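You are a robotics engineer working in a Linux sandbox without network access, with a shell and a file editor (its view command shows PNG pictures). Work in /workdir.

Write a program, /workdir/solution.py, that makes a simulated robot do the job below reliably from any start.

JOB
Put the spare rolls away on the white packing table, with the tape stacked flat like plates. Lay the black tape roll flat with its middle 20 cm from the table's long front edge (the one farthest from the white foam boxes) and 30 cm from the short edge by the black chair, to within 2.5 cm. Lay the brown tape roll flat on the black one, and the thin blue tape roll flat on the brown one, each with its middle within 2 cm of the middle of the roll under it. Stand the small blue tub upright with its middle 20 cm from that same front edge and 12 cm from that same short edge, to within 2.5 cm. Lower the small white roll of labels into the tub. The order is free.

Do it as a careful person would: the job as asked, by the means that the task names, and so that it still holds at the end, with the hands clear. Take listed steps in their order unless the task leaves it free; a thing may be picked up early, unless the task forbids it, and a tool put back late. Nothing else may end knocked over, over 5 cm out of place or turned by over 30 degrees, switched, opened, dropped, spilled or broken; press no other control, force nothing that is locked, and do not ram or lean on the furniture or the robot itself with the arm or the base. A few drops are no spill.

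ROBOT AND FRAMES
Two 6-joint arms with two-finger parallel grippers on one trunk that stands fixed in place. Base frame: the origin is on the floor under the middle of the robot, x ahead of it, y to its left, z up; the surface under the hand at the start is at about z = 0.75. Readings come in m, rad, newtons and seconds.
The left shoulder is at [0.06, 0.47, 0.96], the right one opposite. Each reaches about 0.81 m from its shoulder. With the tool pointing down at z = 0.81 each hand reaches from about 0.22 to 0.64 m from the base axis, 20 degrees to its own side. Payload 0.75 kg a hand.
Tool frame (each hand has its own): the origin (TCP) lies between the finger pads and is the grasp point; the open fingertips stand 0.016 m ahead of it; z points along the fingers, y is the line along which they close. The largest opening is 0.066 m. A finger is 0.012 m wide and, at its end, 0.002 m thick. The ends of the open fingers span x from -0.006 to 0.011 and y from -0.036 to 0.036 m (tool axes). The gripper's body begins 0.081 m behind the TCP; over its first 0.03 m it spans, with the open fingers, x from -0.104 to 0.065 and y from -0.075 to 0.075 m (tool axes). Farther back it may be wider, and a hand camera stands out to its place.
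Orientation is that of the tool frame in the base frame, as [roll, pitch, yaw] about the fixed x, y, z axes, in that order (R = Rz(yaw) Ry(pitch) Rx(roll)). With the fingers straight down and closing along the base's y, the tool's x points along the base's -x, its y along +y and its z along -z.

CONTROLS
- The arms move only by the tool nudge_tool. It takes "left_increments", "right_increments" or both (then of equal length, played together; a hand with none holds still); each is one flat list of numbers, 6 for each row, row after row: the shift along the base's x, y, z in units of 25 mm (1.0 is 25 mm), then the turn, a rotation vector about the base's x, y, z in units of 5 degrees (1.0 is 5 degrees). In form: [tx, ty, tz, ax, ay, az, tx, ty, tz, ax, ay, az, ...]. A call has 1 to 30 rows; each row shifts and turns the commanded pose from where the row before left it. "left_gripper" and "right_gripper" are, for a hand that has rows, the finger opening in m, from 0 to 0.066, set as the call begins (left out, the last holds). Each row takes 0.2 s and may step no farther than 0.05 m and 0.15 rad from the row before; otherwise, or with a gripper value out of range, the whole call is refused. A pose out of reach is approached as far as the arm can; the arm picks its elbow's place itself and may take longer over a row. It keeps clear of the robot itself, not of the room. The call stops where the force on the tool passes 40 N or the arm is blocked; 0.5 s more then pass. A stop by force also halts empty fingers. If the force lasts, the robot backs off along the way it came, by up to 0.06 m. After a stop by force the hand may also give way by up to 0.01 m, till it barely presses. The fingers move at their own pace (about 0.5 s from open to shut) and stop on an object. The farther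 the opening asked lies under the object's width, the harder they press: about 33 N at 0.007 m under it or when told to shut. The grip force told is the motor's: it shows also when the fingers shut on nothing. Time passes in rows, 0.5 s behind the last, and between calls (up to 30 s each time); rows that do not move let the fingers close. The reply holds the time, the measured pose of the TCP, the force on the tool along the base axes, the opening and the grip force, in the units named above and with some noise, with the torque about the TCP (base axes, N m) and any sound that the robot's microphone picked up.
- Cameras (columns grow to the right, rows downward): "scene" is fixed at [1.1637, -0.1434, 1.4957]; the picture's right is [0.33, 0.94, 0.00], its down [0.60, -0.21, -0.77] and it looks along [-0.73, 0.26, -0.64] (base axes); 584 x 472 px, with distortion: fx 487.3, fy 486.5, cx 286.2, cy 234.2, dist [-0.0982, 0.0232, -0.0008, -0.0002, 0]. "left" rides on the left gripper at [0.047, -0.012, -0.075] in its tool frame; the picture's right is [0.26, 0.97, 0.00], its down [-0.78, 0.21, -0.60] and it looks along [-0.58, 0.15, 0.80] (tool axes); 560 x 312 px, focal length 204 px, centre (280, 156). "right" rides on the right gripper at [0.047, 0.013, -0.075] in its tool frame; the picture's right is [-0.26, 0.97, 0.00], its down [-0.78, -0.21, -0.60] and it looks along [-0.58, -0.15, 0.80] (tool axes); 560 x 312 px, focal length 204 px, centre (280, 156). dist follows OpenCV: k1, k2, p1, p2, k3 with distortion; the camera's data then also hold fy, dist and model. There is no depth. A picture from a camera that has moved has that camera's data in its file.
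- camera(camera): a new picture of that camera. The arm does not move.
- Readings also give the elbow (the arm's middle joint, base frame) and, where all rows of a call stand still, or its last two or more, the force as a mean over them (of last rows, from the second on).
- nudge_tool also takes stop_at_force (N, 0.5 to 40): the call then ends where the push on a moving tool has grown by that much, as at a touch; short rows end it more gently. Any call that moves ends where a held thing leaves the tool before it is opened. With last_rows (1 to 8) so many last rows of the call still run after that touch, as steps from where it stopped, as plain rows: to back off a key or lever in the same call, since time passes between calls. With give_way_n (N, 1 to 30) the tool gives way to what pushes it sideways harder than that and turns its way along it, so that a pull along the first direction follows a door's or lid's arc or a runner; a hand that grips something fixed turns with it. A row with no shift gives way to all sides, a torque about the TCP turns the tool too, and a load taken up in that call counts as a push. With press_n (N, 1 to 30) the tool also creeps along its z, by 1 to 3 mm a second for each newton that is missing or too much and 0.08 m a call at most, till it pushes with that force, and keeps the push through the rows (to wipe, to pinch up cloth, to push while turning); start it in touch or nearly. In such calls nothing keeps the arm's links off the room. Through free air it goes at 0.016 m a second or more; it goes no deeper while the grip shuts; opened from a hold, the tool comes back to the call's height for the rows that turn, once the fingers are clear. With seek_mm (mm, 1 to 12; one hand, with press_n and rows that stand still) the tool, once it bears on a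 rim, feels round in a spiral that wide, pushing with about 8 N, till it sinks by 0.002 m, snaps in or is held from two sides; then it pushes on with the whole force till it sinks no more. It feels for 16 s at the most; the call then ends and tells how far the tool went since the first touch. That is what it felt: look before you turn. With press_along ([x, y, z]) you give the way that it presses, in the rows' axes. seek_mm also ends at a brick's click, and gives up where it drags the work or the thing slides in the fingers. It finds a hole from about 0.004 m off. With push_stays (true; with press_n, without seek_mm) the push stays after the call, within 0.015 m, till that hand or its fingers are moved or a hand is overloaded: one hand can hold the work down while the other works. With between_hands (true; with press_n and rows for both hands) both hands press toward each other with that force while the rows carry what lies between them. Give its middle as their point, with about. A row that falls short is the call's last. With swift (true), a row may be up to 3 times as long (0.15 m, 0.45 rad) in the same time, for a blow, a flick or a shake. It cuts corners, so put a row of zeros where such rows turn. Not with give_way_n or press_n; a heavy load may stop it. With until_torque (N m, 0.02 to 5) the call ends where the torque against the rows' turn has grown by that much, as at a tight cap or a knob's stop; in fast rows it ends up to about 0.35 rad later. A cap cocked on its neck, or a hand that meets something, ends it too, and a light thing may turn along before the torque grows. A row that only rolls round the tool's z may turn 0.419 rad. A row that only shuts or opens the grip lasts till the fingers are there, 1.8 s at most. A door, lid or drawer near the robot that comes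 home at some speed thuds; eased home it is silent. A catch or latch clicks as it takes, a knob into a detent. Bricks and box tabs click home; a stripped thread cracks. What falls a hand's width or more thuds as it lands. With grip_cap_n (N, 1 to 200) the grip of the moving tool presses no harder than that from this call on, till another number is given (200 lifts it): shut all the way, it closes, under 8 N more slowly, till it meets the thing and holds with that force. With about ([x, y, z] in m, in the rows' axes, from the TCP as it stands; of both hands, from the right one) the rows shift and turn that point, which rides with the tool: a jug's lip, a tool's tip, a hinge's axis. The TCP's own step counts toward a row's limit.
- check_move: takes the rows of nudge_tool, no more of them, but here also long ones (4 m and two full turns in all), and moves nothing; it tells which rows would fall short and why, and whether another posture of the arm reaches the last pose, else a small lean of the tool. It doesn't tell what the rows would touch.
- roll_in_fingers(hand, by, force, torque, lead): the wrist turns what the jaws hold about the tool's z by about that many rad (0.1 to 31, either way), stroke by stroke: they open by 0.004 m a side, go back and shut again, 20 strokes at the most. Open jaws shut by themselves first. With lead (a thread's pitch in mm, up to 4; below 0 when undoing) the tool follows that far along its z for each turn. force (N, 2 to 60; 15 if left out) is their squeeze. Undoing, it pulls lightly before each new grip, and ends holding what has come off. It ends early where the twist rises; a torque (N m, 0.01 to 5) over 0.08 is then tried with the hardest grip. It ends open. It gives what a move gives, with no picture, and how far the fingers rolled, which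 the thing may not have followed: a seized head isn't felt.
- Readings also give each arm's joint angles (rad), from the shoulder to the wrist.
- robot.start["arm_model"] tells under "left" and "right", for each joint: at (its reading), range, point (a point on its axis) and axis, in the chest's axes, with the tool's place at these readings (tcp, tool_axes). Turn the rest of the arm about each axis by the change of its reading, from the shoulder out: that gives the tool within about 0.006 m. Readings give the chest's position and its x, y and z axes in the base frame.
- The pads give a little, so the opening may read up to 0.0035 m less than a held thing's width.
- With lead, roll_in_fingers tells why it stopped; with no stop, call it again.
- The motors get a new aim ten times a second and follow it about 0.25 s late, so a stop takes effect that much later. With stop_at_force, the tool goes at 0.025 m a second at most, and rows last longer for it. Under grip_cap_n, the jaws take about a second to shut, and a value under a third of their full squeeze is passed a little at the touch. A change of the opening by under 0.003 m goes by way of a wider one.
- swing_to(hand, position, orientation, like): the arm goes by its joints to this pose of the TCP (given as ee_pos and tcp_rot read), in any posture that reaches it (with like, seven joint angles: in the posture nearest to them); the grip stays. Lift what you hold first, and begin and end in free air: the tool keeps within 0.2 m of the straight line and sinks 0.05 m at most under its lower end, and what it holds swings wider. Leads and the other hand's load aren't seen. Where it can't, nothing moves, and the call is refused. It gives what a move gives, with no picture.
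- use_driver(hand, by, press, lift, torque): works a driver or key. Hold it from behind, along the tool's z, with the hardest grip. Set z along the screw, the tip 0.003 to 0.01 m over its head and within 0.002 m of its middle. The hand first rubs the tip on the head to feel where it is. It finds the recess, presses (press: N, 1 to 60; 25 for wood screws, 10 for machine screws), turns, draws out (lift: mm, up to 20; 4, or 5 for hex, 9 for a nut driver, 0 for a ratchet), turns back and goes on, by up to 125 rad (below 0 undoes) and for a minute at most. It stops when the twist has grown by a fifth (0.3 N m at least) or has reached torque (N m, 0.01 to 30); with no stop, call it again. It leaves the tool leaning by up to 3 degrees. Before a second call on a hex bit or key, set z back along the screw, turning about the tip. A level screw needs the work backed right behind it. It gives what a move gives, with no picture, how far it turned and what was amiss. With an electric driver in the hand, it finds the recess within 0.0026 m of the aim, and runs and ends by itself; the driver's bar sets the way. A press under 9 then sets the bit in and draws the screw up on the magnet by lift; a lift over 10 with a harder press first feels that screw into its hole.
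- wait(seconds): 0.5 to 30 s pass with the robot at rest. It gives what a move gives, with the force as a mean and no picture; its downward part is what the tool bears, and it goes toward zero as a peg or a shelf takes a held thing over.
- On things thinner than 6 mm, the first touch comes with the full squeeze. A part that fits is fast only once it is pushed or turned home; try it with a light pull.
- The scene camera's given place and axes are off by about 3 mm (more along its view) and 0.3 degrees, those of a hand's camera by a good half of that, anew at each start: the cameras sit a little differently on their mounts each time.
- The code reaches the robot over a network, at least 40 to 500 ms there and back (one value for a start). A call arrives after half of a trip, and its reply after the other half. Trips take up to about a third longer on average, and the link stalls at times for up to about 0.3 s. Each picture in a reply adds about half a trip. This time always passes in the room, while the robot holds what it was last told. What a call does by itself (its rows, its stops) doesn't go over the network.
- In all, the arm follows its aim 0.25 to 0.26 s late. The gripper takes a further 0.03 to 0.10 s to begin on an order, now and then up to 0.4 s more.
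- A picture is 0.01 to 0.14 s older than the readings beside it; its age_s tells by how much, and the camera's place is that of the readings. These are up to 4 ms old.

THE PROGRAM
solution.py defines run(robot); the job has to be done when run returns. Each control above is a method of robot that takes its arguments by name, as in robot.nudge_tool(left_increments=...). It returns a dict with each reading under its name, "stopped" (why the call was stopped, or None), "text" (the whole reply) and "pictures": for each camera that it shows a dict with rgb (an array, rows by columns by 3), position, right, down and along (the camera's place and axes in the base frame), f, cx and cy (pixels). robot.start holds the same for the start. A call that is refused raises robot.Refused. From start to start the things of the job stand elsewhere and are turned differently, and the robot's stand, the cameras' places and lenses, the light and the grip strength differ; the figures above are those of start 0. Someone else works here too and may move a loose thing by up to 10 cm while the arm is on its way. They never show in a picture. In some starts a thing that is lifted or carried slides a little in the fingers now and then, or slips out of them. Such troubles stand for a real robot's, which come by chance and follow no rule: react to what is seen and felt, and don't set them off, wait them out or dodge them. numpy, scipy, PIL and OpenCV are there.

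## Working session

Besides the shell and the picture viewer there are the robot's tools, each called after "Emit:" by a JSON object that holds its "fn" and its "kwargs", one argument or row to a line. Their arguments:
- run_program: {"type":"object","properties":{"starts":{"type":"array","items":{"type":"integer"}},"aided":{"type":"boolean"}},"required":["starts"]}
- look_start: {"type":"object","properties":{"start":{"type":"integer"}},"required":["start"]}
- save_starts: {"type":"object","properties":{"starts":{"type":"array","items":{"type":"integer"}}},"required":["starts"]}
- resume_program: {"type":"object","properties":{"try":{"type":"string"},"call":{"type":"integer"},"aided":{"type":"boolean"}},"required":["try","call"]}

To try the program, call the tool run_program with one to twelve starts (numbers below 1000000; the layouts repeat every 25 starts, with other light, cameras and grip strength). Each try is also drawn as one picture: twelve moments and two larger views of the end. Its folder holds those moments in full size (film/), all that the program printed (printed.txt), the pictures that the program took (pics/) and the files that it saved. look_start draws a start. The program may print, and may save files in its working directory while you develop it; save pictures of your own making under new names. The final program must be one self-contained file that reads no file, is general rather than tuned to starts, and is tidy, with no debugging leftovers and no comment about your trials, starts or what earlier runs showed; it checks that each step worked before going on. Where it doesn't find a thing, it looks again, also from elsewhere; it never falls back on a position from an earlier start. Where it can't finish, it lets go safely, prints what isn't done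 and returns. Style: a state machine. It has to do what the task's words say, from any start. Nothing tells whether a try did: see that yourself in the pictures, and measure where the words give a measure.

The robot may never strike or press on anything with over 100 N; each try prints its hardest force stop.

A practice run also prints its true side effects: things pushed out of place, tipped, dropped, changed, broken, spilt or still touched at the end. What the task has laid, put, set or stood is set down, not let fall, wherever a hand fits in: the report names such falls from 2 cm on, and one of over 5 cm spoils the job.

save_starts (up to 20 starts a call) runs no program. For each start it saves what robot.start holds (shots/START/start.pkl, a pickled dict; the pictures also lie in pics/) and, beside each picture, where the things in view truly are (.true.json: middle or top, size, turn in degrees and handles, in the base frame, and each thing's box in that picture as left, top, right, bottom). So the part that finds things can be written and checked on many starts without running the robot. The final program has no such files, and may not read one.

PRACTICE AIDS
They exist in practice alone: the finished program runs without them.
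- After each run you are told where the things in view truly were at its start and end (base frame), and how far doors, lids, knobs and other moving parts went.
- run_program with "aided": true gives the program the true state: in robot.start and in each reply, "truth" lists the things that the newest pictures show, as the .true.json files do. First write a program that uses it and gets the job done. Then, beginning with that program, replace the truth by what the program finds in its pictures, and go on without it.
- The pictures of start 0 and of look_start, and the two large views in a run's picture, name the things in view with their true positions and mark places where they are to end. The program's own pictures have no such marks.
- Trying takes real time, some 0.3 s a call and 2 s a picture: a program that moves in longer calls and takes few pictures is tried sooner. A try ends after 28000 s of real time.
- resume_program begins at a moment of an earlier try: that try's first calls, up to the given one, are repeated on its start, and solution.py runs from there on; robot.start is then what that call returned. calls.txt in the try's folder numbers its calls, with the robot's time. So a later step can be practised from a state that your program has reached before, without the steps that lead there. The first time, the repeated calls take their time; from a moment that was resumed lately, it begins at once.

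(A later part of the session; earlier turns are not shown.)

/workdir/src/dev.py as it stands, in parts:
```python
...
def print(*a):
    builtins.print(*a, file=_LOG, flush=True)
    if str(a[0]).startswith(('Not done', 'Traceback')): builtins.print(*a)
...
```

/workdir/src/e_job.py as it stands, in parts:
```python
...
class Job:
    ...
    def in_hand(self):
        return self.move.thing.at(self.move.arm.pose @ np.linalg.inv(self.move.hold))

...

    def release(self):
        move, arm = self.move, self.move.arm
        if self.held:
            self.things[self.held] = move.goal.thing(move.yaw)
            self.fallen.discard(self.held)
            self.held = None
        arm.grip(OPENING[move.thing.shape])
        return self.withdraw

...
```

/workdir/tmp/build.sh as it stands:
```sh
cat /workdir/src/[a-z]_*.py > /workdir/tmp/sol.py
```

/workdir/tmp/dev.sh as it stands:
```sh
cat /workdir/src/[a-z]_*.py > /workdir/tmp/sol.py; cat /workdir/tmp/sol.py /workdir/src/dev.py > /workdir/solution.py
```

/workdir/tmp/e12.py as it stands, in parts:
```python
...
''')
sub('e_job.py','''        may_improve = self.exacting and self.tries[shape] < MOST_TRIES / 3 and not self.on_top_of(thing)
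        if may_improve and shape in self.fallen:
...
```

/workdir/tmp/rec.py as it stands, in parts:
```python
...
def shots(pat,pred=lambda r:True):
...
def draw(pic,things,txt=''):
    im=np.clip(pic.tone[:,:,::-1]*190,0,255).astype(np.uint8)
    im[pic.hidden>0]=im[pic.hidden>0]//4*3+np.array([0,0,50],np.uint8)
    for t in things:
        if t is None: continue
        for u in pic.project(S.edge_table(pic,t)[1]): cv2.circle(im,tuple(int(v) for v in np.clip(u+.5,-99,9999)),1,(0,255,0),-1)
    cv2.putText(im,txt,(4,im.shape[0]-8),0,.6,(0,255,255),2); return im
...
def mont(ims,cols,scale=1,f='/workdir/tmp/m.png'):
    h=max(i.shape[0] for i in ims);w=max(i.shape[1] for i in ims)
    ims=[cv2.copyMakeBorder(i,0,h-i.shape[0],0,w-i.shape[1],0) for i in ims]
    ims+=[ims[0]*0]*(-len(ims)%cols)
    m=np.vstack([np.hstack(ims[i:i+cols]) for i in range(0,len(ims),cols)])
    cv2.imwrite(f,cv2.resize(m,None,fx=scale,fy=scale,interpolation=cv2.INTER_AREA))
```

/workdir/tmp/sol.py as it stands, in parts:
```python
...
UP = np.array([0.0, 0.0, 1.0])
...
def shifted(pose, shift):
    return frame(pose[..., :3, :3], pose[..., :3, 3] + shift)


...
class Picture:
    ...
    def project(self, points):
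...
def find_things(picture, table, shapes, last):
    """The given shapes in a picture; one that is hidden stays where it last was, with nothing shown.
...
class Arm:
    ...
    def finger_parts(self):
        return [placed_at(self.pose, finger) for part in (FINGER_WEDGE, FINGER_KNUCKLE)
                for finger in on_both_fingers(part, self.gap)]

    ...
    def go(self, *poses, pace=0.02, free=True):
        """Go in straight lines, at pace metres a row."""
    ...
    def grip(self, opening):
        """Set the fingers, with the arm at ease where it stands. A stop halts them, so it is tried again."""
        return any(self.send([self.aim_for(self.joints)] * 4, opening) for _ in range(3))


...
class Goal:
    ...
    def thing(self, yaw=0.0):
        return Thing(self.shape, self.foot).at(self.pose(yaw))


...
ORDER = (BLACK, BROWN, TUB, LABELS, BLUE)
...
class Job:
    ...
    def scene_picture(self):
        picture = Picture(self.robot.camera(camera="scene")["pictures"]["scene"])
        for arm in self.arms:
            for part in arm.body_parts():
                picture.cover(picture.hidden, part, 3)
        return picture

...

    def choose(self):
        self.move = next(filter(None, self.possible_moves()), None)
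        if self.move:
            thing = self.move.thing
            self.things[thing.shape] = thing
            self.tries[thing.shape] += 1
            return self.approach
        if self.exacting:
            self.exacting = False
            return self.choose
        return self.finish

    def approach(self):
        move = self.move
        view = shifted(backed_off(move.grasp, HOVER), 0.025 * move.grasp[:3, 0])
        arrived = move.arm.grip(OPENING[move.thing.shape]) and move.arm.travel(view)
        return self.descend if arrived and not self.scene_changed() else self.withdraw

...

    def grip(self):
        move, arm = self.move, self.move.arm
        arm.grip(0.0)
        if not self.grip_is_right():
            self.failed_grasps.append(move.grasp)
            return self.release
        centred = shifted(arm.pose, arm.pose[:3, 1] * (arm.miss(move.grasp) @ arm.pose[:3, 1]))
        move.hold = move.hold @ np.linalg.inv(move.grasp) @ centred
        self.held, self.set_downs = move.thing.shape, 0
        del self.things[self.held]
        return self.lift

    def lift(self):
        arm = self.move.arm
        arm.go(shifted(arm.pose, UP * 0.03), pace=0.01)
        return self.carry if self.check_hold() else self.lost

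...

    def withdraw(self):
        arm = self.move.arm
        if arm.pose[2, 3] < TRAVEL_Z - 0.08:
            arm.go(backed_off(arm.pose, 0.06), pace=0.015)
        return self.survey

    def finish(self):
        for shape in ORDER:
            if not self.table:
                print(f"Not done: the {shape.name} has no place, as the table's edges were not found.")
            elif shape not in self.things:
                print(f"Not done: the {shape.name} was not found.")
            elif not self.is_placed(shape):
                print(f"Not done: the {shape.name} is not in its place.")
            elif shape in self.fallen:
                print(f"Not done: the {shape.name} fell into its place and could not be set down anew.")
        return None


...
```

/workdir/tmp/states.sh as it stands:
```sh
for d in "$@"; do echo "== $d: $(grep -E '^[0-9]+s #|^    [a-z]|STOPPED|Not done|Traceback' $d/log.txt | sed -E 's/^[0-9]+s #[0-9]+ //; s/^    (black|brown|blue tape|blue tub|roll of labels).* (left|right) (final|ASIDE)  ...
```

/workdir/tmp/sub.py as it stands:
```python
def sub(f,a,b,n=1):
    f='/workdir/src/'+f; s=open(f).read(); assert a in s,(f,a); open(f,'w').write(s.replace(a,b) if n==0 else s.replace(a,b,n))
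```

Emit:
{"fn": "run_program", "kwargs": {
  "starts": [324,325,326,327,328,329,330,331,332,333,334,335]
}}

```text
start 324: the program ran to its end; ended at 269 s after 179 calls; force stops 0; side effects: none; picture: runs/027_start324/film.png
truly, at the start (base frame, m): duct tape middle [0.271, 0.25, 0.774], turned -90.0 degrees; front packing table strip top [0.315, 0.397, 0.75], turned -90.0 degrees; packing tape roll middle [0.244, -0.047, 0.774], turned -22.0 degrees; masking tape middle [0.572, 0.169, 0.762], turned -161.0 degrees; blue tub middle [0.519, -0.105, 0.794], turned -90.0 degrees; label roll middle [0.215, 0.121, 0.787], turned -176.0 degrees; blue tray top [0.519, -0.105, 0.754], turned -90.0 degrees
truly, at the end (base frame, m): duct tape middle [0.385, 0.091, 0.774], turned -103.0 degrees; front packing table strip top [0.315, 0.397, 0.75], turned -90.0 degrees; packing tape roll middle [0.385, 0.089, 0.822], turned 0.0 degrees; masking tape middle [0.385, 0.091, 0.858], turned -179.0 degrees; blue tub middle [0.383, -0.086, 0.794], turned -51.0 degrees; label roll middle [0.384, -0.086, 0.791], turned -165.0 degrees; kitchen scale tare button middle [0.155, -0.964, 0.839], slid to -0.0 (shut 0.0, open 0.002); marker pen middle [0.281, 0.55, 0.759], turned -90.0 degrees; crossed-out label middle [-0.009, -0.97, 0.821], turned -90.0 degrees; shipping label middle [-0.063, -0.97, 0.821], turned -90.0 degrees; label backing sheet middle [-0.09, -0.97, 0.82], turned -90.0 degrees; shipping label middle [-0.117, -0.97, 0.821], turned -90.0 degrees; left grey cupboard door middle [0.073, -0.877, 0.65], turned to 0.0 degrees (shut 0.0, open 108.0); kitchen scale middle [0.21, -1.05, 0.829], turned 180.0 degrees; shipping label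 middle [-0.171, -0.97, 0.821], turned -90.0 degrees
truly, parts that move: left grey cupboard door turns from 0 (shut) to 108 (open) degrees: 0 at the start, 0 to 0 on the way, 0 at the end; kitchen scale tare button slides from 0 (shut) to 2 (open) mm: -0 at the start, -0 to -0 on the way, -0 at the end

start 325: the program ran to its end; ended at 239 s after 154 calls; force stops 0; side effects: none; picture: runs/027_start325/film.png
truly, at the start (base frame, m): duct tape middle [0.32, 0.118, 0.774], turned 5.0 degrees; front packing table strip top [0.365, 0.247, 0.75], turned -90.0 degrees; packing tape roll middle [0.292, -0.143, 0.774], turned 92.0 degrees; masking tape middle [0.589, 0.04, 0.762], turned -173.0 degrees; blue tub middle [0.615, -0.132, 0.794], turned -90.0 degrees; label roll middle [0.311, -0.018, 0.787], turned 172.0 degrees; blue tray top [0.615, -0.132, 0.754], turned -90.0 degrees; marker pen middle [0.368, 0.4, 0.759], turned -90.0 degrees
truly, at the end (base frame, m): duct tape middle [0.437, -0.051, 0.774], turned -18.0 degrees; front packing table strip top [0.365, 0.247, 0.75], turned -90.0 degrees; packing tape roll middle [0.438, -0.047, 0.822], turned 74.0 degrees; masking tape middle [0.444, -0.049, 0.858], turned -174.0 degrees; blue tub middle [0.438, -0.236, 0.794], turned -40.0 degrees; label roll middle [0.438, -0.235, 0.791], turned -166.0 degrees

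start 326: the program ran to its end; ended at 235 s after 150 calls; force stops 0; side effects: none; picture: runs/027_start326/film.png
truly, at the start (base frame, m): duct tape middle [0.27, 0.158, 0.774], turned 96.0 degrees; front packing table strip top [0.315, 0.347, 0.75], turned -90.0 degrees; packing tape roll middle [0.267, -0.124, 0.774], turned -25.0 degrees; masking tape middle [0.573, 0.122, 0.762], turned 28.0 degrees; blue tub middle [0.605, -0.176, 0.794], turned -90.0 degrees; label roll middle [0.266, 0.023, 0.787], turned 113.0 degrees
truly, at the end (base frame, m): duct tape middle [0.388, 0.038, 0.774], turned 93.0 degrees; front packing table strip top [0.315, 0.347, 0.75], turned -90.0 degrees; packing tape roll middle [0.389, 0.043, 0.822], turned -62.0 degrees; masking tape middle [0.394, 0.04, 0.858], turned 10.0 degrees; blue tub middle [0.389, -0.14, 0.794], turned -50.0 degrees; label roll middle [0.39, -0.14, 0.791], turned 122.0 degrees; kitchen scale tare button middle [0.155, -1.014, 0.839], slid to -0.0 (shut 0.0, open 0.002); marker pen middle [0.282, 0.5, 0.759], turned -90.0 degrees; crossed-out label middle [-0.009, -1.02, 0.821], turned -90.0 degrees; shipping label middle [-0.063, -1.02, 0.821], turned -90.0 degrees; label backing sheet middle [-0.09, -1.02, 0.82], turned -90.0 degrees; left grey cupboard door middle [0.073, -0.927, 0.65], turned to 0.0 degrees (shut 0.0, open 108.0); shipping label middle [-0.117, -1.02, 0.821], turned -90.0 degrees
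truly, parts that move: left grey cupboard door turns from 0 (shut) to 108 (open) degrees: 0 at the start, 0 to 0 on the way, 0 at the end; kitchen scale tare button slides from 0 (shut) to 2 (open) mm: -0 at the start, -0 to -0 on the way, -0 at the end

start 327: the program ran to its end; ended at 232 s after 163 calls; force stops 0; side effects: none; picture: runs/027_start327/film.png
truly, at the start (base frame, m): duct tape middle [0.301, 0.14, 0.774], turned -81.0 degrees; front packing table strip top [0.315, 0.297, 0.75], turned -90.0 degrees; packing tape roll middle [0.27, -0.15, 0.774], turned -90.0 degrees; masking tape middle [0.543, 0.098, 0.762], turned -19.0 degrees; blue tub middle [0.644, -0.188, 0.794], turned -90.0 degrees; label roll middle [0.257, 0.014, 0.787], turned -16.0 degrees
truly, at the end (base frame, m): duct tape middle [0.39, -0.006, 0.774], turned -41.0 degrees; front packing table strip top [0.315, 0.297, 0.75], turned -90.0 degrees; packing tape roll middle [0.391, -0.008, 0.822], turned -100.0 degrees; masking tape middle [0.395, -0.01, 0.858], turned -27.0 degrees; blue tub middle [0.389, -0.181, 0.794], turned -37.0 degrees; label roll middle [0.391, -0.179, 0.791], turned 4.0 degrees; marker pen middle [0.3, 0.45, 0.759], turned -90.0 degrees; kitchen scale tare button middle [0.155, -1.064, 0.839], slid to -0.0 (shut 0.0, open 0.002); crossed-out label middle [-0.009, -1.07, 0.821], turned -90.0 degrees
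truly, parts that move: kitchen scale tare button slides from 0 (shut) to 2 (open) mm: -0 at the start, -0 to -0 on the way, -0 at the end

start 328: the program ran to its end; ended at 250 s after 163 calls; force stops 0; side effects: none; picture: runs/027_start328/film.png
truly, at the start (base frame, m): duct tape middle [0.325, 0.25, 0.774], turned -90.0 degrees; front packing table strip top [0.315, 0.397, 0.75], turned -90.0 degrees; packing tape roll middle [0.291, -0.066, 0.774], turned 162.0 degrees; masking tape middle [0.534, 0.18, 0.762], turned 8.0 degrees; blue tub middle [0.501, 0.026, 0.794], turned -90.0 degrees; label roll middle [0.272, 0.102, 0.787], turned 130.0 degrees; blue tray top [0.501, 0.026, 0.754], turned -90.0 degrees
truly, at the end (base frame, m): duct tape middle [0.387, 0.088, 0.774], turned -91.0 degrees; front packing table strip top [0.315, 0.397, 0.75], turned -90.0 degrees; packing tape roll middle [0.388, 0.086, 0.822], turned -144.0 degrees; masking tape middle [0.389, 0.085, 0.858], turned -6.0 degrees; blue tub middle [0.39, -0.081, 0.794], turned -42.0 degrees; label roll middle [0.389, -0.076, 0.791], turned 130.0 degrees; blue tray top [0.39, -0.081, 0.754], turned -42.0 degrees; kitchen scale tare button middle [0.155, -0.964, 0.839], slid to -0.0 (shut 0.0, open 0.002); crossed-out label middle [-0.009, -0.97, 0.821], turned -90.0 degrees; shipping label middle [-0.063, -0.97, 0.821], turned -90.0 degrees; marker pen middle [0.335, 0.55, 0.759], turned -90.0 degrees; label backing sheet middle [-0.09, -0.97, 0.82], turned -90.0 degrees; shipping label middle [-0.117, -0.97, 0.821], turned -90.0 degrees; left grey cupboard door middle [0.073, -0.877, 0.65], turned to 0.0 degrees (shut 0.0, open 108.0); kitchen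 scale middle [0.21, -1.05, 0.829], turned 180.0 degrees
truly, parts that move: left grey cupboard door turns from 0 (shut) to 108 (open) degrees: 0 at the start, 0 to 0 on the way, 0 at the end; kitchen scale tare button slides from 0 (shut) to 2 (open) mm: -0 at the start, -0 to -0 on the way, -0 at the end

start 329: the program ran to its end; ended at 311 s after 162 calls; force stops 0; side effects: none; picture: runs/027_start329/film.png
truly, at the start (base frame, m): duct tape middle [0.276, 0.186, 0.774], turned -85.0 degrees; front packing table strip top [0.315, 0.347, 0.75], turned -90.0 degrees; packing tape roll middle [0.24, -0.11, 0.774], turned -7.0 degrees; masking tape middle [0.585, 0.131, 0.762], turned -73.0 degrees; blue tub middle [0.556, -0.095, 0.794], turned -90.0 degrees; label roll middle [0.246, 0.055, 0.787], turned 152.0 degrees
truly, at the end (base frame, m): duct tape middle [0.386, 0.038, 0.774], turned -88.0 degrees; front packing table strip top [0.315, 0.347, 0.75], turned -90.0 degrees; packing tape roll middle [0.391, 0.034, 0.822], turned -57.0 degrees; masking tape middle [0.394, 0.032, 0.858], turned -94.0 degrees; blue tub middle [0.382, -0.142, 0.794], turned -170.0 degrees; label roll middle [0.38, -0.146, 0.791], turned 71.0 degrees; marker pen middle [0.286, 0.5, 0.759], turned -90.0 degrees; kitchen scale tare button middle [0.155, -1.014, 0.839], slid to -0.0 (shut 0.0, open 0.002); crossed-out label middle [-0.009, -1.02, 0.821], turned -90.0 degrees; shipping label middle [-0.063, -1.02, 0.821], turned -90.0 degrees; label backing sheet middle [-0.09, -1.02, 0.82], turned -90.0 degrees; shipping label middle [-0.117, -1.02, 0.821], turned -90.0 degrees; left grey cupboard door middle [0.073, -0.927, 0.65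], turned to 0.0 degrees (shut 0.0, open 108.0)
truly, parts that move: left grey cupboard door turns from 0 (shut) to 108 (open) degrees: 0 at the start, 0 to 0 on the way, 0 at the end; kitchen scale tare button slides from 0 (shut) to 2 (open) mm: -0 at the start, -0 to -0 on the way, -0 at the end

start 330: the program ran to its end; ended at 264 s after 143 calls; force stops 0; side effects: none; picture: runs/027_start330/film.png
truly, at the start (base frame, m): duct tape middle [0.317, 0.122, 0.774], turned 90.0 degrees; front packing table strip top [0.315, 0.297, 0.75], turned -90.0 degrees; packing tape roll middle [0.261, -0.172, 0.774], turned 147.0 degrees; masking tape middle [0.581, 0.071, 0.762], turned 147.0 degrees; blue tub middle [0.629, -0.153, 0.794], turned -90.0 degrees; label roll middle [0.258, -0.028, 0.787], turned 81.0 degrees; blue tray top [0.629, -0.153, 0.754], turned -90.0 degrees
truly, at the end (base frame, m): duct tape middle [0.389, -0.001, 0.774], turned 96.0 degrees; front packing table strip top [0.315, 0.297, 0.75], turned -90.0 degrees; packing tape roll middle [0.392, -0.002, 0.822], turned 139.0 degrees; masking tape middle [0.394, -0.003, 0.858], turned 117.0 degrees; blue tub middle [0.386, -0.187, 0.794], turned -34.0 degrees; label roll middle [0.387, -0.183, 0.791], turned 102.0 degrees; kitchen scale tare button middle [0.155, -1.064, 0.839], slid to -0.0 (shut 0.0, open 0.002); marker pen middle [0.323, 0.45, 0.759], turned -90.0 degrees; crossed-out label middle [-0.009, -1.07, 0.821], turned -90.0 degrees; shipping label middle [-0.063, -1.07, 0.821], turned -90.0 degrees
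truly, parts that move: kitchen scale tare button slides from 0 (shut) to 2 (open) mm: -0 at the start, -0 to -0 on the way, -0 at the end

start 331: the program ran to its end; ended at 206 s after 147 calls; force stops 0; side effects: none; picture: runs/027_start331/film.png
truly, at the start (base frame, m): duct tape middle [0.311, 0.3, 0.774], turned -90.0 degrees; front packing table strip top [0.315, 0.447, 0.75], turned -90.0 degrees; packing tape roll middle [0.266, 0.001, 0.774], turned 18.0 degrees; masking tape middle [0.584, 0.236, 0.762], turned 169.0 degrees; blue tub middle [0.503, -0.008, 0.794], turned -90.0 degrees; label roll middle [0.273, 0.182, 0.787], turned 9.0 degrees
truly, at the end (base frame, m): duct tape middle [0.382, 0.141, 0.774], turned -93.0 degrees; front packing table strip top [0.315, 0.447, 0.75], turned -90.0 degrees; packing tape roll middle [0.385, 0.138, 0.822], turned 37.0 degrees; masking tape middle [0.388, 0.136, 0.858], turned 133.0 degrees; blue tub middle [0.382, -0.04, 0.794], turned -141.0 degrees; label roll middle [0.385, -0.042, 0.791], turned -21.0 degrees; kitchen scale tare button middle [0.155, -0.914, 0.839], slid to -0.0 (shut 0.0, open 0.002); crossed-out label middle [-0.009, -0.92, 0.821], turned -90.0 degrees; shipping label middle [-0.063, -0.92, 0.821], turned -90.0 degrees; label backing sheet middle [-0.09, -0.92, 0.82], turned -90.0 degrees; shipping label middle [-0.117, -0.92, 0.821], turned -90.0 degrees; marker pen middle [0.321, 0.6, 0.759], turned -90.0 degrees; kitchen scale middle [0.21, -1.0, 0.829], turned 180.0 degrees; shipping label middle [-0.171, -0.92, 0.821], turned -90.0 degrees; left grey cupboard door middle [0.073, -0.827, 0.65], turned to 0.0 degrees (shut 0.0, open 108.0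)
truly, parts that move: left grey cupboard door turns from 0 (shut) to 108 (open) degrees: 0 at the start, 0 to 0 on the way, 0 at the end; kitchen scale tare button slides from 0 (shut) to 2 (open) mm: -0 at the start, -0 to -0 on the way, -0 at the end

start 332: the program ran to its end; ended at 243 s after 146 calls; force stops 0; side effects: none; picture: runs/027_start332/film.png
truly, at the start (base frame, m): duct tape middle [0.287, 0.176, 0.774], turned -93.0 degrees; front packing table strip top [0.315, 0.297, 0.75], turned -90.0 degrees; packing tape roll middle [0.29, -0.155, 0.774], turned 144.0 degrees; masking tape middle [0.552, 0.095, 0.762], turned -65.0 degrees; blue tub middle [0.592, -0.152, 0.794], turned -90.0 degrees; label roll middle [0.281, 0.034, 0.787], turned -178.0 degrees
truly, at the end (base frame, m): duct tape middle [0.386, -0.013, 0.774], turned -90.0 degrees; front packing table strip top [0.315, 0.297, 0.75], turned -90.0 degrees; packing tape roll middle [0.386, -0.012, 0.822], turned 125.0 degrees; masking tape middle [0.388, -0.013, 0.858], turned -85.0 degrees; blue tub middle [0.388, -0.187, 0.794], turned -60.0 degrees; label roll middle [0.391, -0.186, 0.791], turned -167.0 degrees; kitchen scale tare button middle [0.155, -1.064, 0.839], slid to -0.0 (shut 0.0, open 0.002); crossed-out label middle [-0.009, -1.07, 0.821], turned -90.0 degrees; marker pen middle [0.335, 0.45, 0.759], turned -90.0 degrees
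truly, parts that move: kitchen scale tare button slides from 0 (shut) to 2 (open) mm: -0 at the start, -0 to -0 on the way, -0 at the end

start 333: the program ran to its end; ended at 279 s after 169 calls; force stops 0; side effects: none; picture: runs/027_start333/film.png
truly, at the start (base frame, m): duct tape middle [0.249, 0.19, 0.774], turned -179.0 degrees; front packing table strip top [0.315, 0.347, 0.75], turned -90.0 degrees; packing tape roll middle [0.246, -0.105, 0.774], turned -155.0 degrees; masking tape middle [0.573, 0.116, 0.762], turned -76.0 degrees; blue tub middle [0.623, -0.065, 0.794], turned -90.0 degrees; label roll middle [0.241, 0.08, 0.787], turned -2.0 degrees; blue tray top [0.623, -0.065, 0.754], turned -90.0 degrees
truly, at the end (base frame, m): duct tape middle [0.38, 0.038, 0.774], turned -178.0 degrees; front packing table strip top [0.315, 0.347, 0.75], turned -90.0 degrees; packing tape roll middle [0.381, 0.033, 0.822], turned -143.0 degrees; masking tape middle [0.382, 0.031, 0.858], turned -86.0 degrees; blue tub middle [0.385, -0.136, 0.794], turned -162.0 degrees; label roll middle [0.387, -0.133, 0.791], turned -91.0 degrees; kitchen scale tare button middle [0.155, -1.014, 0.839], slid to -0.0 (shut 0.0, open 0.002); marker pen middle [0.287, 0.5, 0.759], turned -90.0 degrees; crossed-out label middle [-0.009, -1.02, 0.821], turned -90.0 degrees; shipping label middle [-0.063, -1.02, 0.821], turned -90.0 degrees; label backing sheet middle [-0.09, -1.02, 0.82], turned -90.0 degrees; shipping label middle [-0.117, -1.02, 0.821], turned -90.0 degrees; left grey cupboard door middle [0.073, -0.927, 0.65], turned to 0.0 degrees (shut 0.0, open 108.0)
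truly, parts that move: left grey cupboard door turns from 0 (shut) to 108 (open) degrees: 0 at the start, 0 to 0 on the way, 0 at the end; kitchen scale tare button slides from 0 (shut) to 2 (open) mm: -0 at the start, -0 to -0 on the way, -0 at the end

start 334: the program ran to its end; ended at 233 s after 150 calls; force stops 0; side effects: none; picture: runs/027_start334/film.png
truly, at the start (base frame, m): duct tape middle [0.264, 0.3, 0.774], turned -90.0 degrees; front packing table strip top [0.315, 0.447, 0.75], turned -90.0 degrees; packing tape roll middle [0.251, -0.018, 0.774], turned 107.0 degrees; masking tape middle [0.538, 0.229, 0.762], turned -110.0 degrees; blue tub middle [0.576, 0.079, 0.794], turned -90.0 degrees; label roll middle [0.221, 0.165, 0.787], turned -89.0 degrees; blue tray top [0.576, 0.079, 0.754], turned -90.0 degrees; front teal parcel middle [0.657, 0.499, 0.784]; marker pen middle [0.274, 0.6, 0.759], turned -90.0 degrees
truly, at the end (base frame, m): duct tape middle [0.379, 0.135, 0.774], turned -100.0 degrees; front packing table strip top [0.315, 0.447, 0.75], turned -90.0 degrees; packing tape roll middle [0.381, 0.132, 0.822], turned 123.0 degrees; masking tape middle [0.382, 0.131, 0.858], turned -131.0 degrees; blue tub middle [0.385, -0.04, 0.794], turned -141.0 degrees; label roll middle [0.386, -0.042, 0.791], turned -138.0 degrees; blue tray top [0.385, -0.04, 0.754], turned -141.0 degrees; kitchen scale tare button middle [0.155, -0.914, 0.839], slid to -0.0 (shut 0.0, open 0.002); crossed-out label middle [-0.009, -0.92, 0.821], turned -90.0 degrees; marker pen middle [0.274, 0.6, 0.759], turned -90.0 degrees; shipping label middle [-0.063, -0.92, 0.821], turned -90.0 degrees; label backing sheet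 middle [-0.09, -0.92, 0.82], turned -90.0 degrees; shipping label middle [-0.117, -0.92, 0.821], turned -90.0 degrees; kitchen scale middle [0.21, -1.0, 0.829], turned 180.0 degrees; left grey cupboard door middle [0.073, -0.827, 0.65], turned to 0.0 degrees (shut 0.0, open 108.0); shipping label middle [-0.171, -0.92, 0.821], turned -90.0 degrees
truly, parts that move: left grey cupboard door turns from 0 (shut) to 108 (open) degrees: 0 at the start, 0 to 0 on the way, 0 at the end; kitchen scale tare button slides from 0 (shut) to 2 (open) mm: -0 at the start, -0 to -0 on the way, -0 at the end

start 335: the program ran to its end; ended at 265 s after 173 calls; force stops 0; side effects: none; picture: runs/027_start335/film.png
truly, at the start (base frame, m): duct tape middle [0.269, 0.224, 0.774], turned 66.0 degrees; front packing table strip top [0.315, 0.397, 0.75], turned -90.0 degrees; packing tape roll middle [0.283, -0.075, 0.774], turned -104.0 degrees; masking tape middle [0.587, 0.175, 0.762], turned 92.0 degrees; blue tub middle [0.536, -0.084, 0.794], turned -90.0 degrees; label roll middle [0.25, 0.088, 0.787], turned -90.0 degrees; marker pen middle [0.3, 0.538, 0.759], turned -90.0 degrees
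truly, at the end (base frame, m): duct tape middle [0.381, 0.09, 0.774], turned 64.0 degrees; front packing table strip top [0.315, 0.397, 0.75], turned -90.0 degrees; packing tape roll middle [0.383, 0.087, 0.822], turned -91.0 degrees; masking tape middle [0.385, 0.086, 0.858], turned 92.0 degrees; blue tub middle [0.383, -0.084, 0.794], turned -39.0 degrees; label roll middle [0.383, -0.08, 0.791], turned -72.0 degrees; kitchen scale tare button middle [0.155, -0.964, 0.839], slid to -0.0 (shut 0.0, open 0.002); crossed-out label middle [-0.009, -0.97, 0.821], turned -90.0 degrees; marker pen middle [0.3, 0.538, 0.759], turned -90.0 degrees; shipping label middle [-0.063, -0.97, 0.821], turned -90.0 degrees; label backing sheet middle [-0.09, -0.97, 0.82], turned -90.0 degrees; shipping label middle [-0.117, -0.97, 0.821], turned -90.0 degrees; left grey cupboard door middle [0.073, -0.877, 0.65], turned to 0.0 degrees (shut 0.0, open 108.0); kitchen scale middle [0.21, -1.05, 0.829], turned 180.0 degrees; shipping label middle [-0.171, -0.97, 0.821], turned -90.0 degrees
truly, parts that move: left grey cupboard door turns from 0 (shut) to 108 (open) degrees: 0 at the start, 0 to 0 on the way, 0 at the end; kitchen scale tare button slides from 0 (shut) to 2 (open) mm: -0 at the start, -0 to -0 on the way, -0 at the end
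```

```bash
cd /workdir; sh tmp/states.sh runs/027_* | sed -E 's/\[[^]]*\] OK /./g' | cut -c1-260; grep -E 'find#.*brown|locate.*brown' runs/026_start316/log.txt | sed -E 's/ l0//g; s/\| navy.*//' | tail -7 | cut -c1-170
cd tmp; cat > t48.py <<'EOF'
from rec import *
ims=[]
for r,job in shots('026_start316',lambda r:r['cam']=='scene' and r['state']=='survey' and r['n']>55):
    p=job.scene_picture(); F=S.find_things(p,job.table,S.SHAPES,job.things); u,v=p.project(F[S.BROWN].centre).astype(int)
    im=draw(p,[F[S.BROWN],F[S.BLACK]]); raw=draw(p,[])
    ims.append(np.vstack([cv2.resize(i[v-45:v+45,u-40:u+40],None,fx=3.5,fy=3.5,interpolation=cv2.INTER_CUBIC) for i in (raw,im)]))
mont(ims,len(ims))
EOF
python t48.py
```

```text
== runs/027_start324: ....[blue tape left final 0.11 t10] approach descend grip lift lost withdraw .choose finish 
== runs/027_start325: .....choose finish 
== runs/027_start326: .....choose finish 
== runs/027_start327: [black left final 0.04 t0] approach descend withdraw .....choose finish 
== runs/027_start328: .[brown left final 0.09 t10] approach descend withdraw ....choose finish 
== runs/027_start329: ..[blue tub right final 0.26 t11] approach descend withdraw ...choose finish 
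== runs/027_start330: .....choose finish 
== runs/027_start331: .....choose finish 
== runs/027_start332: .....choose finish 
== runs/027_start333: ..[blue tub right final 2.53 t30] approach descend withdraw ...choose finish 
== runs/027_start334: .....choose finish 
== runs/027_start335: ......choose finish 
     locate#39 brown q0.91 s0.66 [ 275.7 -168.8  774.2] [-0.1 -0.   0.2]
     locate#41 brown q0.91 s0.56 [ 276.  -168.9  774.1] [ 0.1 -0.1  0.1]
     locate#44 brown q0.76 s0.48 [ 276.1 -169.1  774.1] [ 0.2 -0.3  0.1]
     find#62 black q0.90 s0.22 [386.7 -12.9 774. ] | brown q0.80 s1.00 [385.8 -10.6 822. ] | blue q0.92 s1.00 [540.9  73.9 762.5] 
     find#89 black q0.92 s0.24 [386.7 -12.8 774. ] | brown q0.80 s1.00 [385.8 -10.6 822. ] | blue q0.92 s1.00 [540.9  73.9 762.5] 
     find#117 black q0.92 s0.24 [386.7 -12.8 774. ] | brown q0.80 s1.00 [385.9 -10.6 822. ] | blue q0.92 s1.00 [540.9  73.8 762.5] 
     find#146 black q0.92 s0.23 [386.7 -13.  774. ] | brown q0.80 s1.00 [385.9 -10.6 822. ] | blue q0.89 s1.00 [379.  -17.7 858.5] 
```

View /workdir/tmp/m.png

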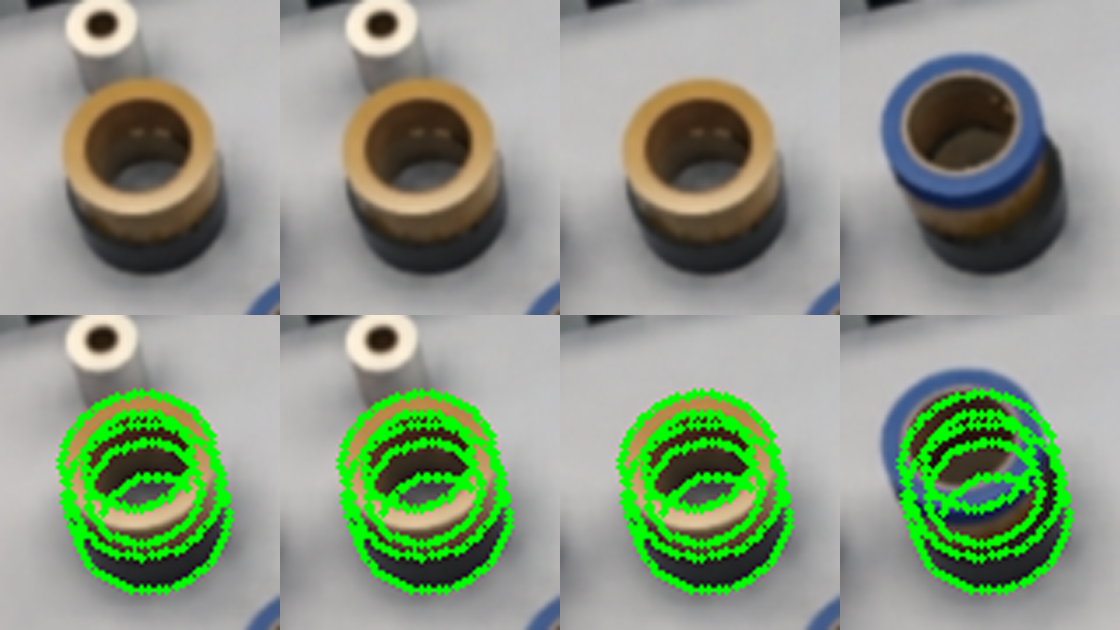

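```bash
cd /workdir; sed -n '/blue tape roll left/,$p' runs/026_start316/log.txt | sed -n '/ lift/,/survey/p' | cut -c1-150; cat > tmp/t49.py <<'EOF'
# lateral miss and force at the end of each lowering
import re,glob,numpy as np
rows=[]
for d in sorted(glob.glob('/workdir/runs/02[567]_*')):
    txt=open(d+'/log.txt').read(); name=None
    for m in re.finditer(r'^    (\w+ \w+).* (left|right) final cost \S+ tilt (\d+)|^\d+s #\d+ lower\n((?:     go.*\n)+)',txt,re.M):
        if m[1]: name,tilt=m[1],m[3]; continue
        g=[(np.array(a.split(),float),np.array(b.split(),float)) for a,b in re.findall(r'miss \[([^]]*)\] F \[([^]]*)\]',m[4])]
        rows.append((np.hypot(*g[-1][0][:2]),d[-3:],name,tilt,len(g),g[-1][0],g[-1][1]))
a=np.array([r[0] for r in rows]); print(len(a),np.percentile(a,[50,90,97]).round(1))
for r in sorted(rows,key=lambda r:-r[0])[:9]: print(*r[1:])
EOF
python tmp/t49.py
```

```text
206s #128 lift
     go#129 miss [ 0.4 -0.3  6.6] F [-1.3  0.  -9. ] gap 16.0 
     hold#130 True [0.95] blue q0.95 s0.36 l1 [540.8  76.5 786.7] [  3.5 -44.1   7.2] [-19.4   1. ] gap 16.0
207s #130 carry
     go#131 miss [-0.3  2.1 -2.4] F [ 15.4 -19.5  -3.3] gap 16.0 
211s #131 align
     hold#132 True [0.92] blue q0.92 s0.37 l0 [386.2 -12.6 889.6] [  3.7 -44.    7.4] [-19.4   1.1] gap 16.0
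     find#133  []
     calib [] [ 0.4  0.3 -0.2 -2.2  1.6  1.6] [6.2 1.7]
     go#134 miss [ 1.2 -0.3 -3.2] F [ 1.7 -3.1  5.1] gap 16.0 
     go#135 miss [-0.4  0.1 -0.1] F [-12.2  16.5  -1.3] gap 16.0 
214s #135 lower
     go#136 miss [-0.1 -0.3  0.9] F [ 1.9 -2.7  4.5] gap 16.0 contact?
     go#137 miss [ 0.2 -0.3 -1. ] F [ 2.3 -1.6 10.7] gap 16.0 contact?
     go#138 miss [-0.9  1.  -6.7] F [ 2.3 -3.7 11.3] gap 16.0 contact?
217s #138 check_rest
217s #139 release
219s #140 withdraw
     go#141 miss [-1.8  0.1 -0.8] F [ 13.3 -15.8  -1.6] gap 46.2 
221s #141 survey
184 [2.4 4.1 5.5]
322 blue tub 5 3 [ -4.8  -4.5 -14.5] [ 0.2  2.3 24.2]
335 blue tub 11 3 [ -4.6  -4.2 -15.4] [ 1.6  0.4 20.6]
315 roll of 10 5 [ -3.8  -4.9 -10.1] [-1.8 -1.9 12.1]
332 black tape 0 4 [ -4.9   3.6 -14.9] [ 5.7 -5.7 15.4]
310 blue tub 11 3 [ -5.6  -1.6 -12. ] [-3.7 -3.7 15.6]
322 roll of 10 5 [ -3.8  -4.2 -15.2] [-8.4 -8.3 17.2]
314 blue tub 30 3 [-3.2  4.2 -9.9] [-5.8 12.8  7.3]
332 roll of 10 5 [-4.5 -2.7 -9.6] [-7.  -8.7 15.5]
315 black tape 0 3 [ -2.    4.7 -11.5] [-5.1  5.  11.4]
```

```bash
cd /workdir/tmp; cat > e13.py <<'EOF'
from sub import sub
sub('e_job.py','''    def release(self):
        move, arm = self.move, self.move.arm
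        if self.held:
''','''    def release(self):
        """Open the fingers; tips that reach as low as the thing are first eased off what lies below."""
        move, arm = self.move, self.move.arm
        if self.held:
            if np.vstack(arm.finger_parts())[:, 2].min() < self.in_hand().foot + 0.008:
                arm.go(shifted(arm.pose, UP * 0.003), free=False)
''')
EOF
python e13.py; sh dev.sh
```

```text
(no output)
```

Emit:
{"fn": "run_program", "kwargs": {
  "starts": [316,336,337,338,339,340]
}}

```text
start 316: the program ran to its end; ended at 230 s after 144 calls; force stops 0; side effects: none; picture: runs/028_start316/film.png
truly, at the start (base frame, m): duct tape middle [0.315, 0.119, 0.774], turned -178.0 degrees; front packing table strip top [0.315, 0.297, 0.75], turned -90.0 degrees; packing tape roll middle [0.276, -0.167, 0.774], turned 37.0 degrees; masking tape middle [0.54, 0.075, 0.762], turned 42.0 degrees; blue tub middle [0.641, -0.187, 0.794], turned -90.0 degrees; label roll middle [0.265, -0.013, 0.787], turned 167.0 degrees; blue tray top [0.641, -0.187, 0.754], turned -90.0 degrees
truly, at the end (base frame, m): duct tape middle [0.387, -0.012, 0.774], turned -169.0 degrees; front packing table strip top [0.315, 0.297, 0.75], turned -90.0 degrees; packing tape roll middle [0.387, -0.011, 0.822], turned 29.0 degrees; masking tape middle [0.388, -0.013, 0.858], turned 22.0 degrees; blue tub middle [0.385, -0.187, 0.794], turned -39.0 degrees; label roll middle [0.386, -0.184, 0.791], turned -172.0 degrees; blue tray top [0.385, -0.187, 0.754], turned -39.0 degrees; kitchen scale tare button middle [0.155, -1.064, 0.839], slid to -0.0 (shut 0.0, open 0.002); marker pen middle [0.33, 0.45, 0.759], turned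 -90.0 degrees; crossed-out label middle [-0.009, -1.07, 0.821], turned -90.0 degrees
truly, parts that move: kitchen scale tare button slides from 0 (shut) to 2 (open) mm: -0 at the start, -0 to -0 on the way, -0 at the end

start 336: the program ran to its end; ended at 234 s after 148 calls; force stops 0; side effects: none; picture: runs/028_start336/film.png
truly, at the start (base frame, m): duct tape middle [0.253, 0.23, 0.774], turned 10.0 degrees; front packing table strip top [0.315, 0.397, 0.75], turned -90.0 degrees; packing tape roll middle [0.27, -0.065, 0.774], turned -90.0 degrees; masking tape middle [0.567, 0.176, 0.762], turned -110.0 degrees; blue tub middle [0.611, -0.096, 0.794], turned -90.0 degrees; label roll middle [0.271, 0.103, 0.787], turned 79.0 degrees; blue tray top [0.611, -0.096, 0.754], turned -90.0 degrees
truly, at the end (base frame, m): duct tape middle [0.389, 0.094, 0.774], turned 16.0 degrees; front packing table strip top [0.315, 0.397, 0.75], turned -90.0 degrees; packing tape roll middle [0.39, 0.093, 0.822], turned -69.0 degrees; masking tape middle [0.392, 0.094, 0.858], turned -138.0 degrees; blue tub middle [0.389, -0.088, 0.794], turned -42.0 degrees; label roll middle [0.393, -0.087, 0.791], turned 77.0 degrees; kitchen scale tare button middle [0.155, -0.964, 0.839], slid to -0.0 (shut 0.0, open 0.002); crossed-out label middle [-0.009, -0.97, 0.821], turned -90.0 degrees; shipping label middle [-0.063, -0.97, 0.821], turned -90.0 degrees; marker pen middle [0.3, 0.535, 0.759], turned -90.0 degrees; label backing sheet middle [-0.09, -0.97, 0.82], turned -90.0 degrees; shipping label middle [-0.117, -0.97, 0.821], turned -90.0 degrees; left grey cupboard door middle [0.073, -0.877, 0.65], turned to 0.0 degrees (shut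 0.0, open 108.0); kitchen scale middle [0.21, -1.05, 0.829], turned 180.0 degrees
truly, parts that move: left grey cupboard door turns from 0 (shut) to 108 (open) degrees: 0 at the start, 0 to 0 on the way, 0 at the end; kitchen scale tare button slides from 0 (shut) to 2 (open) mm: -0 at the start, -0 to -0 on the way, -0 at the end

start 337: the program ran to its end; ended at 227 s after 147 calls; force stops 0; side effects: none; picture: runs/028_start337/film.png
truly, at the start (base frame, m): duct tape middle [0.318, 0.274, 0.774], turned -92.0 degrees; front packing table strip top [0.315, 0.447, 0.75], turned -90.0 degrees; packing tape roll middle [0.301, 0.0, 0.774], turned -90.0 degrees; masking tape middle [0.615, 0.235, 0.762], turned 122.0 degrees; blue tub middle [0.571, 0.073, 0.794], turned -90.0 degrees; label roll middle [0.264, 0.151, 0.787], turned 175.0 degrees
truly, at the end (base frame, m): duct tape middle [0.38, 0.139, 0.774], turned -95.0 degrees; front packing table strip top [0.315, 0.447, 0.75], turned -90.0 degrees; packing tape roll middle [0.38, 0.134, 0.822], turned -73.0 degrees; masking tape middle [0.383, 0.132, 0.858], turned 93.0 degrees; blue tub middle [0.382, -0.043, 0.794], turned -140.0 degrees; label roll middle [0.384, -0.045, 0.791], turned 125.0 degrees; kitchen scale tare button middle [0.155, -0.914, 0.839], slid to -0.0 (shut 0.0, open 0.002); crossed-out label middle [-0.009, -0.92, 0.821], turned -90.0 degrees; shipping label middle [-0.063, -0.92, 0.821], turned -90.0 degrees; label backing sheet middle [-0.09, -0.92, 0.82], turned -90.0 degrees; marker pen middle [0.331, 0.6, 0.759], turned -90.0 degrees; kitchen scale middle [0.21, -1.0, 0.829], turned 180.0 degrees; left grey cupboard door middle [0.073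, -0.827, 0.65], turned to 0.0 degrees (shut 0.0, open 108.0); shipping label middle [-0.171, -0.92, 0.821], turned -90.0 degrees
truly, parts that move: left grey cupboard door turns from 0 (shut) to 108 (open) degrees: 0 at the start, 0 to 0 on the way, 0 at the end; kitchen scale tare button slides from 0 (shut) to 2 (open) mm: -0 at the start, -0 to -0 on the way, -0 at the end

start 338: the program ran to its end; ended at 245 s after 162 calls; force stops 0; side effects: none; picture: runs/028_start338/film.png
truly, at the start (base frame, m): duct tape middle [0.269, 0.309, 0.774], turned -174.0 degrees; front packing table strip top [0.315, 0.447, 0.75], turned -90.0 degrees; packing tape roll middle [0.251, -0.02, 0.774], turned 160.0 degrees; masking tape middle [0.522, 0.229, 0.762], turned 15.0 degrees; blue tub middle [0.55, 0.059, 0.794], turned -90.0 degrees; label roll middle [0.265, 0.132, 0.787], turned -140.0 degrees; blue tray top [0.55, 0.059, 0.754], turned -90.0 degrees
truly, at the end (base frame, m): duct tape middle [0.383, 0.139, 0.774], turned 162.0 degrees; front packing table strip top [0.315, 0.447, 0.75], turned -90.0 degrees; packing tape roll middle [0.387, 0.135, 0.822], turned 172.0 degrees; masking tape middle [0.389, 0.135, 0.858], turned -6.0 degrees; blue tub middle [0.386, -0.042, 0.794], turned -140.0 degrees; label roll middle [0.388, -0.045, 0.791], turned 170.0 degrees; kitchen scale tare button middle [0.155, -0.914, 0.839], slid to -0.0 (shut 0.0, open 0.002); crossed-out label middle [-0.009, -0.92, 0.821], turned -90.0 degrees; shipping label middle [-0.063, -0.92, 0.821], turned -90.0 degrees; marker pen middle [0.311, 0.6, 0.759], turned -90.0 degrees; label backing sheet middle [-0.09, -0.92, 0.82], turned -90.0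 degrees; kitchen scale middle [0.21, -1.0, 0.829], turned 180.0 degrees; left grey cupboard door middle [0.073, -0.827, 0.65], turned to 0.0 degrees (shut 0.0, open 108.0); shipping label middle [-0.171, -0.92, 0.821], turned -90.0 degrees
truly, parts that move: left grey cupboard door turns from 0 (shut) to 108 (open) degrees: 0 at the start, 0 to 0 on the way, 0 at the end; kitchen scale tare button slides from 0 (shut) to 2 (open) mm: -0 at the start, -0 to -0 on the way, -0 at the end

start 339: the program ran to its end; ended at 244 s after 168 calls; force stops 0; side effects: none; picture: runs/028_start339/film.png
truly, at the start (base frame, m): duct tape middle [0.283, 0.24, 0.774], turned -3.0 degrees; front packing table strip top [0.315, 0.397, 0.75], turned -90.0 degrees; packing tape roll middle [0.32, -0.053, 0.774], turned -180.0 degrees; masking tape middle [0.555, 0.171, 0.762], turned -64.0 degrees; blue tub middle [0.573, -0.004, 0.794], turned -90.0 degrees; label roll middle [0.28, 0.1, 0.787], turned -90.0 degrees; marker pen middle [0.33, 0.55, 0.759], turned -90.0 degrees; front teal parcel middle [0.657, 0.449, 0.784]
truly, at the end (base frame, m): duct tape middle [0.38, 0.085, 0.774], turned -1.0 degrees; front packing table strip top [0.315, 0.397, 0.75], turned -90.0 degrees; packing tape roll middle [0.383, 0.084, 0.822], turned -171.0 degrees; masking tape middle [0.388, 0.082, 0.858], turned -87.0 degrees; blue tub middle [0.38, -0.089, 0.794], turned -41.0 degrees; label roll middle [0.382, -0.085, 0.791], turned -70.0 degrees; kitchen scale tare button middle [0.155, -0.964, 0.839], slid to -0.0 (shut 0.0, open 0.002); crossed-out label middle [-0.009, -0.97, 0.821], turned -90.0 degrees; shipping label middle [-0.063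, -0.97, 0.821], turned -90.0 degrees; marker pen middle [0.33, 0.55, 0.759], turned -90.0 degrees; label backing sheet middle [-0.09, -0.97, 0.82], turned -90.0 degrees; shipping label middle [-0.117, -0.97, 0.821], turned -90.0 degrees; left grey cupboard door middle [0.073, -0.877, 0.65], turned to 0.0 degrees (shut 0.0, open 108.0); kitchen scale middle [0.21, -1.05, 0.829], turned 180.0 degrees; shipping label middle [-0.171, -0.97, 0.821], turned -90.0 degrees
truly, parts that move: left grey cupboard door turns from 0 (shut) to 108 (open) degrees: 0 at the start, 0 to 0 on the way, 0 at the end; kitchen scale tare button slides from 0 (shut) to 2 (open) mm: -0 at the start, -0 to -0 on the way, -0 at the end

start 340: the program ran to its end; ended at 244 s after 169 calls; force stops 0; side effects: none; picture: runs/028_start340/film.png
truly, at the start (base frame, m): duct tape middle [0.309, 0.232, 0.774], turned -178.0 degrees; front packing table strip top [0.315, 0.347, 0.75], turned -90.0 degrees; packing tape roll middle [0.269, -0.104, 0.774], turned 76.0 degrees; masking tape middle [0.539, 0.144, 0.762], turned 141.0 degrees; blue tub middle [0.525, -0.18, 0.794], turned -90.0 degrees; label roll middle [0.279, 0.079, 0.787], turned 101.0 degrees
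truly, at the end (base frame, m): duct tape middle [0.385, 0.044, 0.774], turned 174.0 degrees; front packing table strip top [0.315, 0.347, 0.75], turned -90.0 degrees; packing tape roll middle [0.387, 0.041, 0.822], turned 132.0 degrees; masking tape middle [0.389, 0.042, 0.858], turned 109.0 degrees; blue tub middle [0.385, -0.128, 0.794], turned -54.0 degrees; label roll middle [0.385, -0.123, 0.791], turned 101.0 degrees; kitchen scale tare button middle [0.155, -1.014, 0.839], slid to -0.0 (shut 0.0, open 0.002); crossed-out label middle [-0.009, -1.02, 0.821], turned -90.0 degrees; marker pen middle [0.332, 0.5, 0.759], turned -90.0 degrees; shipping label middle [-0.063, -1.02, 0.821], turned -90.0 degrees; label backing sheet middle [-0.09, -1.02, 0.82], turned -90.0 degrees; shipping label middle [-0.117, -1.02, 0.821], turned -90.0 degrees; left grey cupboard door middle [0.073, -0.927, 0.65], turned to 0.0 degrees (shut 0.0, open 108.0)
truly, parts that move: left grey cupboard door turns from 0 (shut) to 108 (open) degrees: 0 at the start, 0 to 0 on the way, 0 at the end; kitchen scale tare button slides from 0 (shut) to 2 (open) mm: -0 at the start, -0 to -0 on the way, -0 at the end
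```

```bash
cd /workdir/tmp; cat > e14.py <<'EOF'
from sub import sub
sub('e_job.py','''    def finish(self):
        for shape in ORDER:
''','''    def finish(self):
        """Tell what is not done. Nothing is held by now."""
        if not all(arm.parked for arm in self.arms):
            print("Not done: an arm could not be drawn clear of the table.")
        for shape in ORDER:
''')
sub('e_job.py','''    def choose(self):
''','''    def choose(self):
        """Pick the next move; when none is left, see whether what lies well enough opens one up."""
''')
sub('e_job.py','''    def approach(self):
''','''    def approach(self):
        """Bring the open hand above the thing, and check that everything still lies as planned."""
''')
sub('e_job.py','''    def grip(self):
        move, arm''','''    def grip(self):
        """Shut the fingers; their gap tells whether they have the thing."""
        move, arm''')
sub('e_job.py','''    def lift(self):
''','''    def lift(self):
        """Raise the thing a little and see that it came along."""
''')
sub('e_job.py','''    def withdraw(self):
''','''    def withdraw(self):
        """Draw the open fingers back; the next survey checks what came of the move."""
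''')
EOF
python e14.py; sh build.sh; cd ..; cp tmp/sol.py solution.py; python -c "import solution"; rm -rf __pycache__; awk 'length>110' solution.py | wc -l; wc -l solution.py; grep -n -i -E 'open\(|pickle|imwrite|truth|debug|trial|\brun [0-9]|start [0-9]|import ' solution.py; grep -n -E '#' solution.py | grep -v -e '-----' | cut -c1-130 | tail -32; md5sum solution.py
```

```text
0
1689 solution.py
7:from collections import Counter
8:from dataclasses import dataclass, field, replace
9:from functools import cache
11:import cv2
12:import numpy as np
13:from scipy.ndimage import gaussian_filter1d, map_coordinates, maximum_filter1d
14:from scipy.optimize import least_squares
15:from scipy.spatial.transform import Rotation
756:FRICTION = np.array([0.003, 0.02, 0.009, 0.002, 0.004, 0.002])      # how far each trails its aim
759:LONGEST_REACH = 0.598   # from the shoulder to the wrist
760:TRAVEL_REACH = 0.555    # a straighter arm reads its friction as a large force
785:        self.errors = np.zeros(8)       # six joint errors, and the shift to the scene camera's frame
801:    # -- geometry
867:    # -- the hand camera
897:    # -- moving
1001:HOVER = 0.1         # how far back along the fingers a grasp begins
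1002:CARRY_GAP = 0.025   # kept between a carried thing and all else
1006:MOST_SPOTS = 16     # that are weighed for a thing that has to wait
1034:    if shape is LABELS:     # across its middle, for when it lies on its side
1063:    clutter: np.ndarray     # distance from unknown things over the table's grid
1064:    entered: tuple = ()     # the shapes that the fingers may reach into
1157:    entry: np.ndarray   # the tool's pose in the thing's frame before the fingers shut
1158:    hold: np.ndarray    # and after
1159:    yaw: float          # of the thing at the goal
1231:ON_TABLE = {BLACK: (0.20, 0.30), TUB: (0.20, 0.12)}     # from the front edge and the short edge
1234:WANTED_MISS = 0.012     # a thing that is still free is set down anew if it is farther off
1235:# How far a thing may be from where it is expected in a hand camera's picture: shifts, then turns.
1239:HELD = np.array([0.002, 0.001, 0.0015, 0.02, 0.02, 0.02])       # in the tool's axes
1240:SLID = np.array([0.004, 0.001, 0.01, 0.03, 0.08, 0.03])         # in the tool's axes
1241:# Where a thing that slid in the fingers is sought: shifts in the tool's axes, and turns about the grip.
1244:MOST_TRIES = 12         # to move one thing
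1245:MOST_SET_DOWNS = 6      # with one grip
1262:        self.things = {}        # all that rest, by shape
1266:        self.held = None        # the shape in the hand
1270:        self.fallen = set()     # the shapes that slipped out and were not set down since
1271:        self.exacting = True    # whether a thing that lies just well enough is still moved
1273:    # -- seeing
1349:    # -- knowing what is left to do
1459:    # -- the states
1527:                seen = move.thing       # in the hand's shade its side looks like the table
9d236f2b599ec56f002aa7b469bd07e0  solution.py
```

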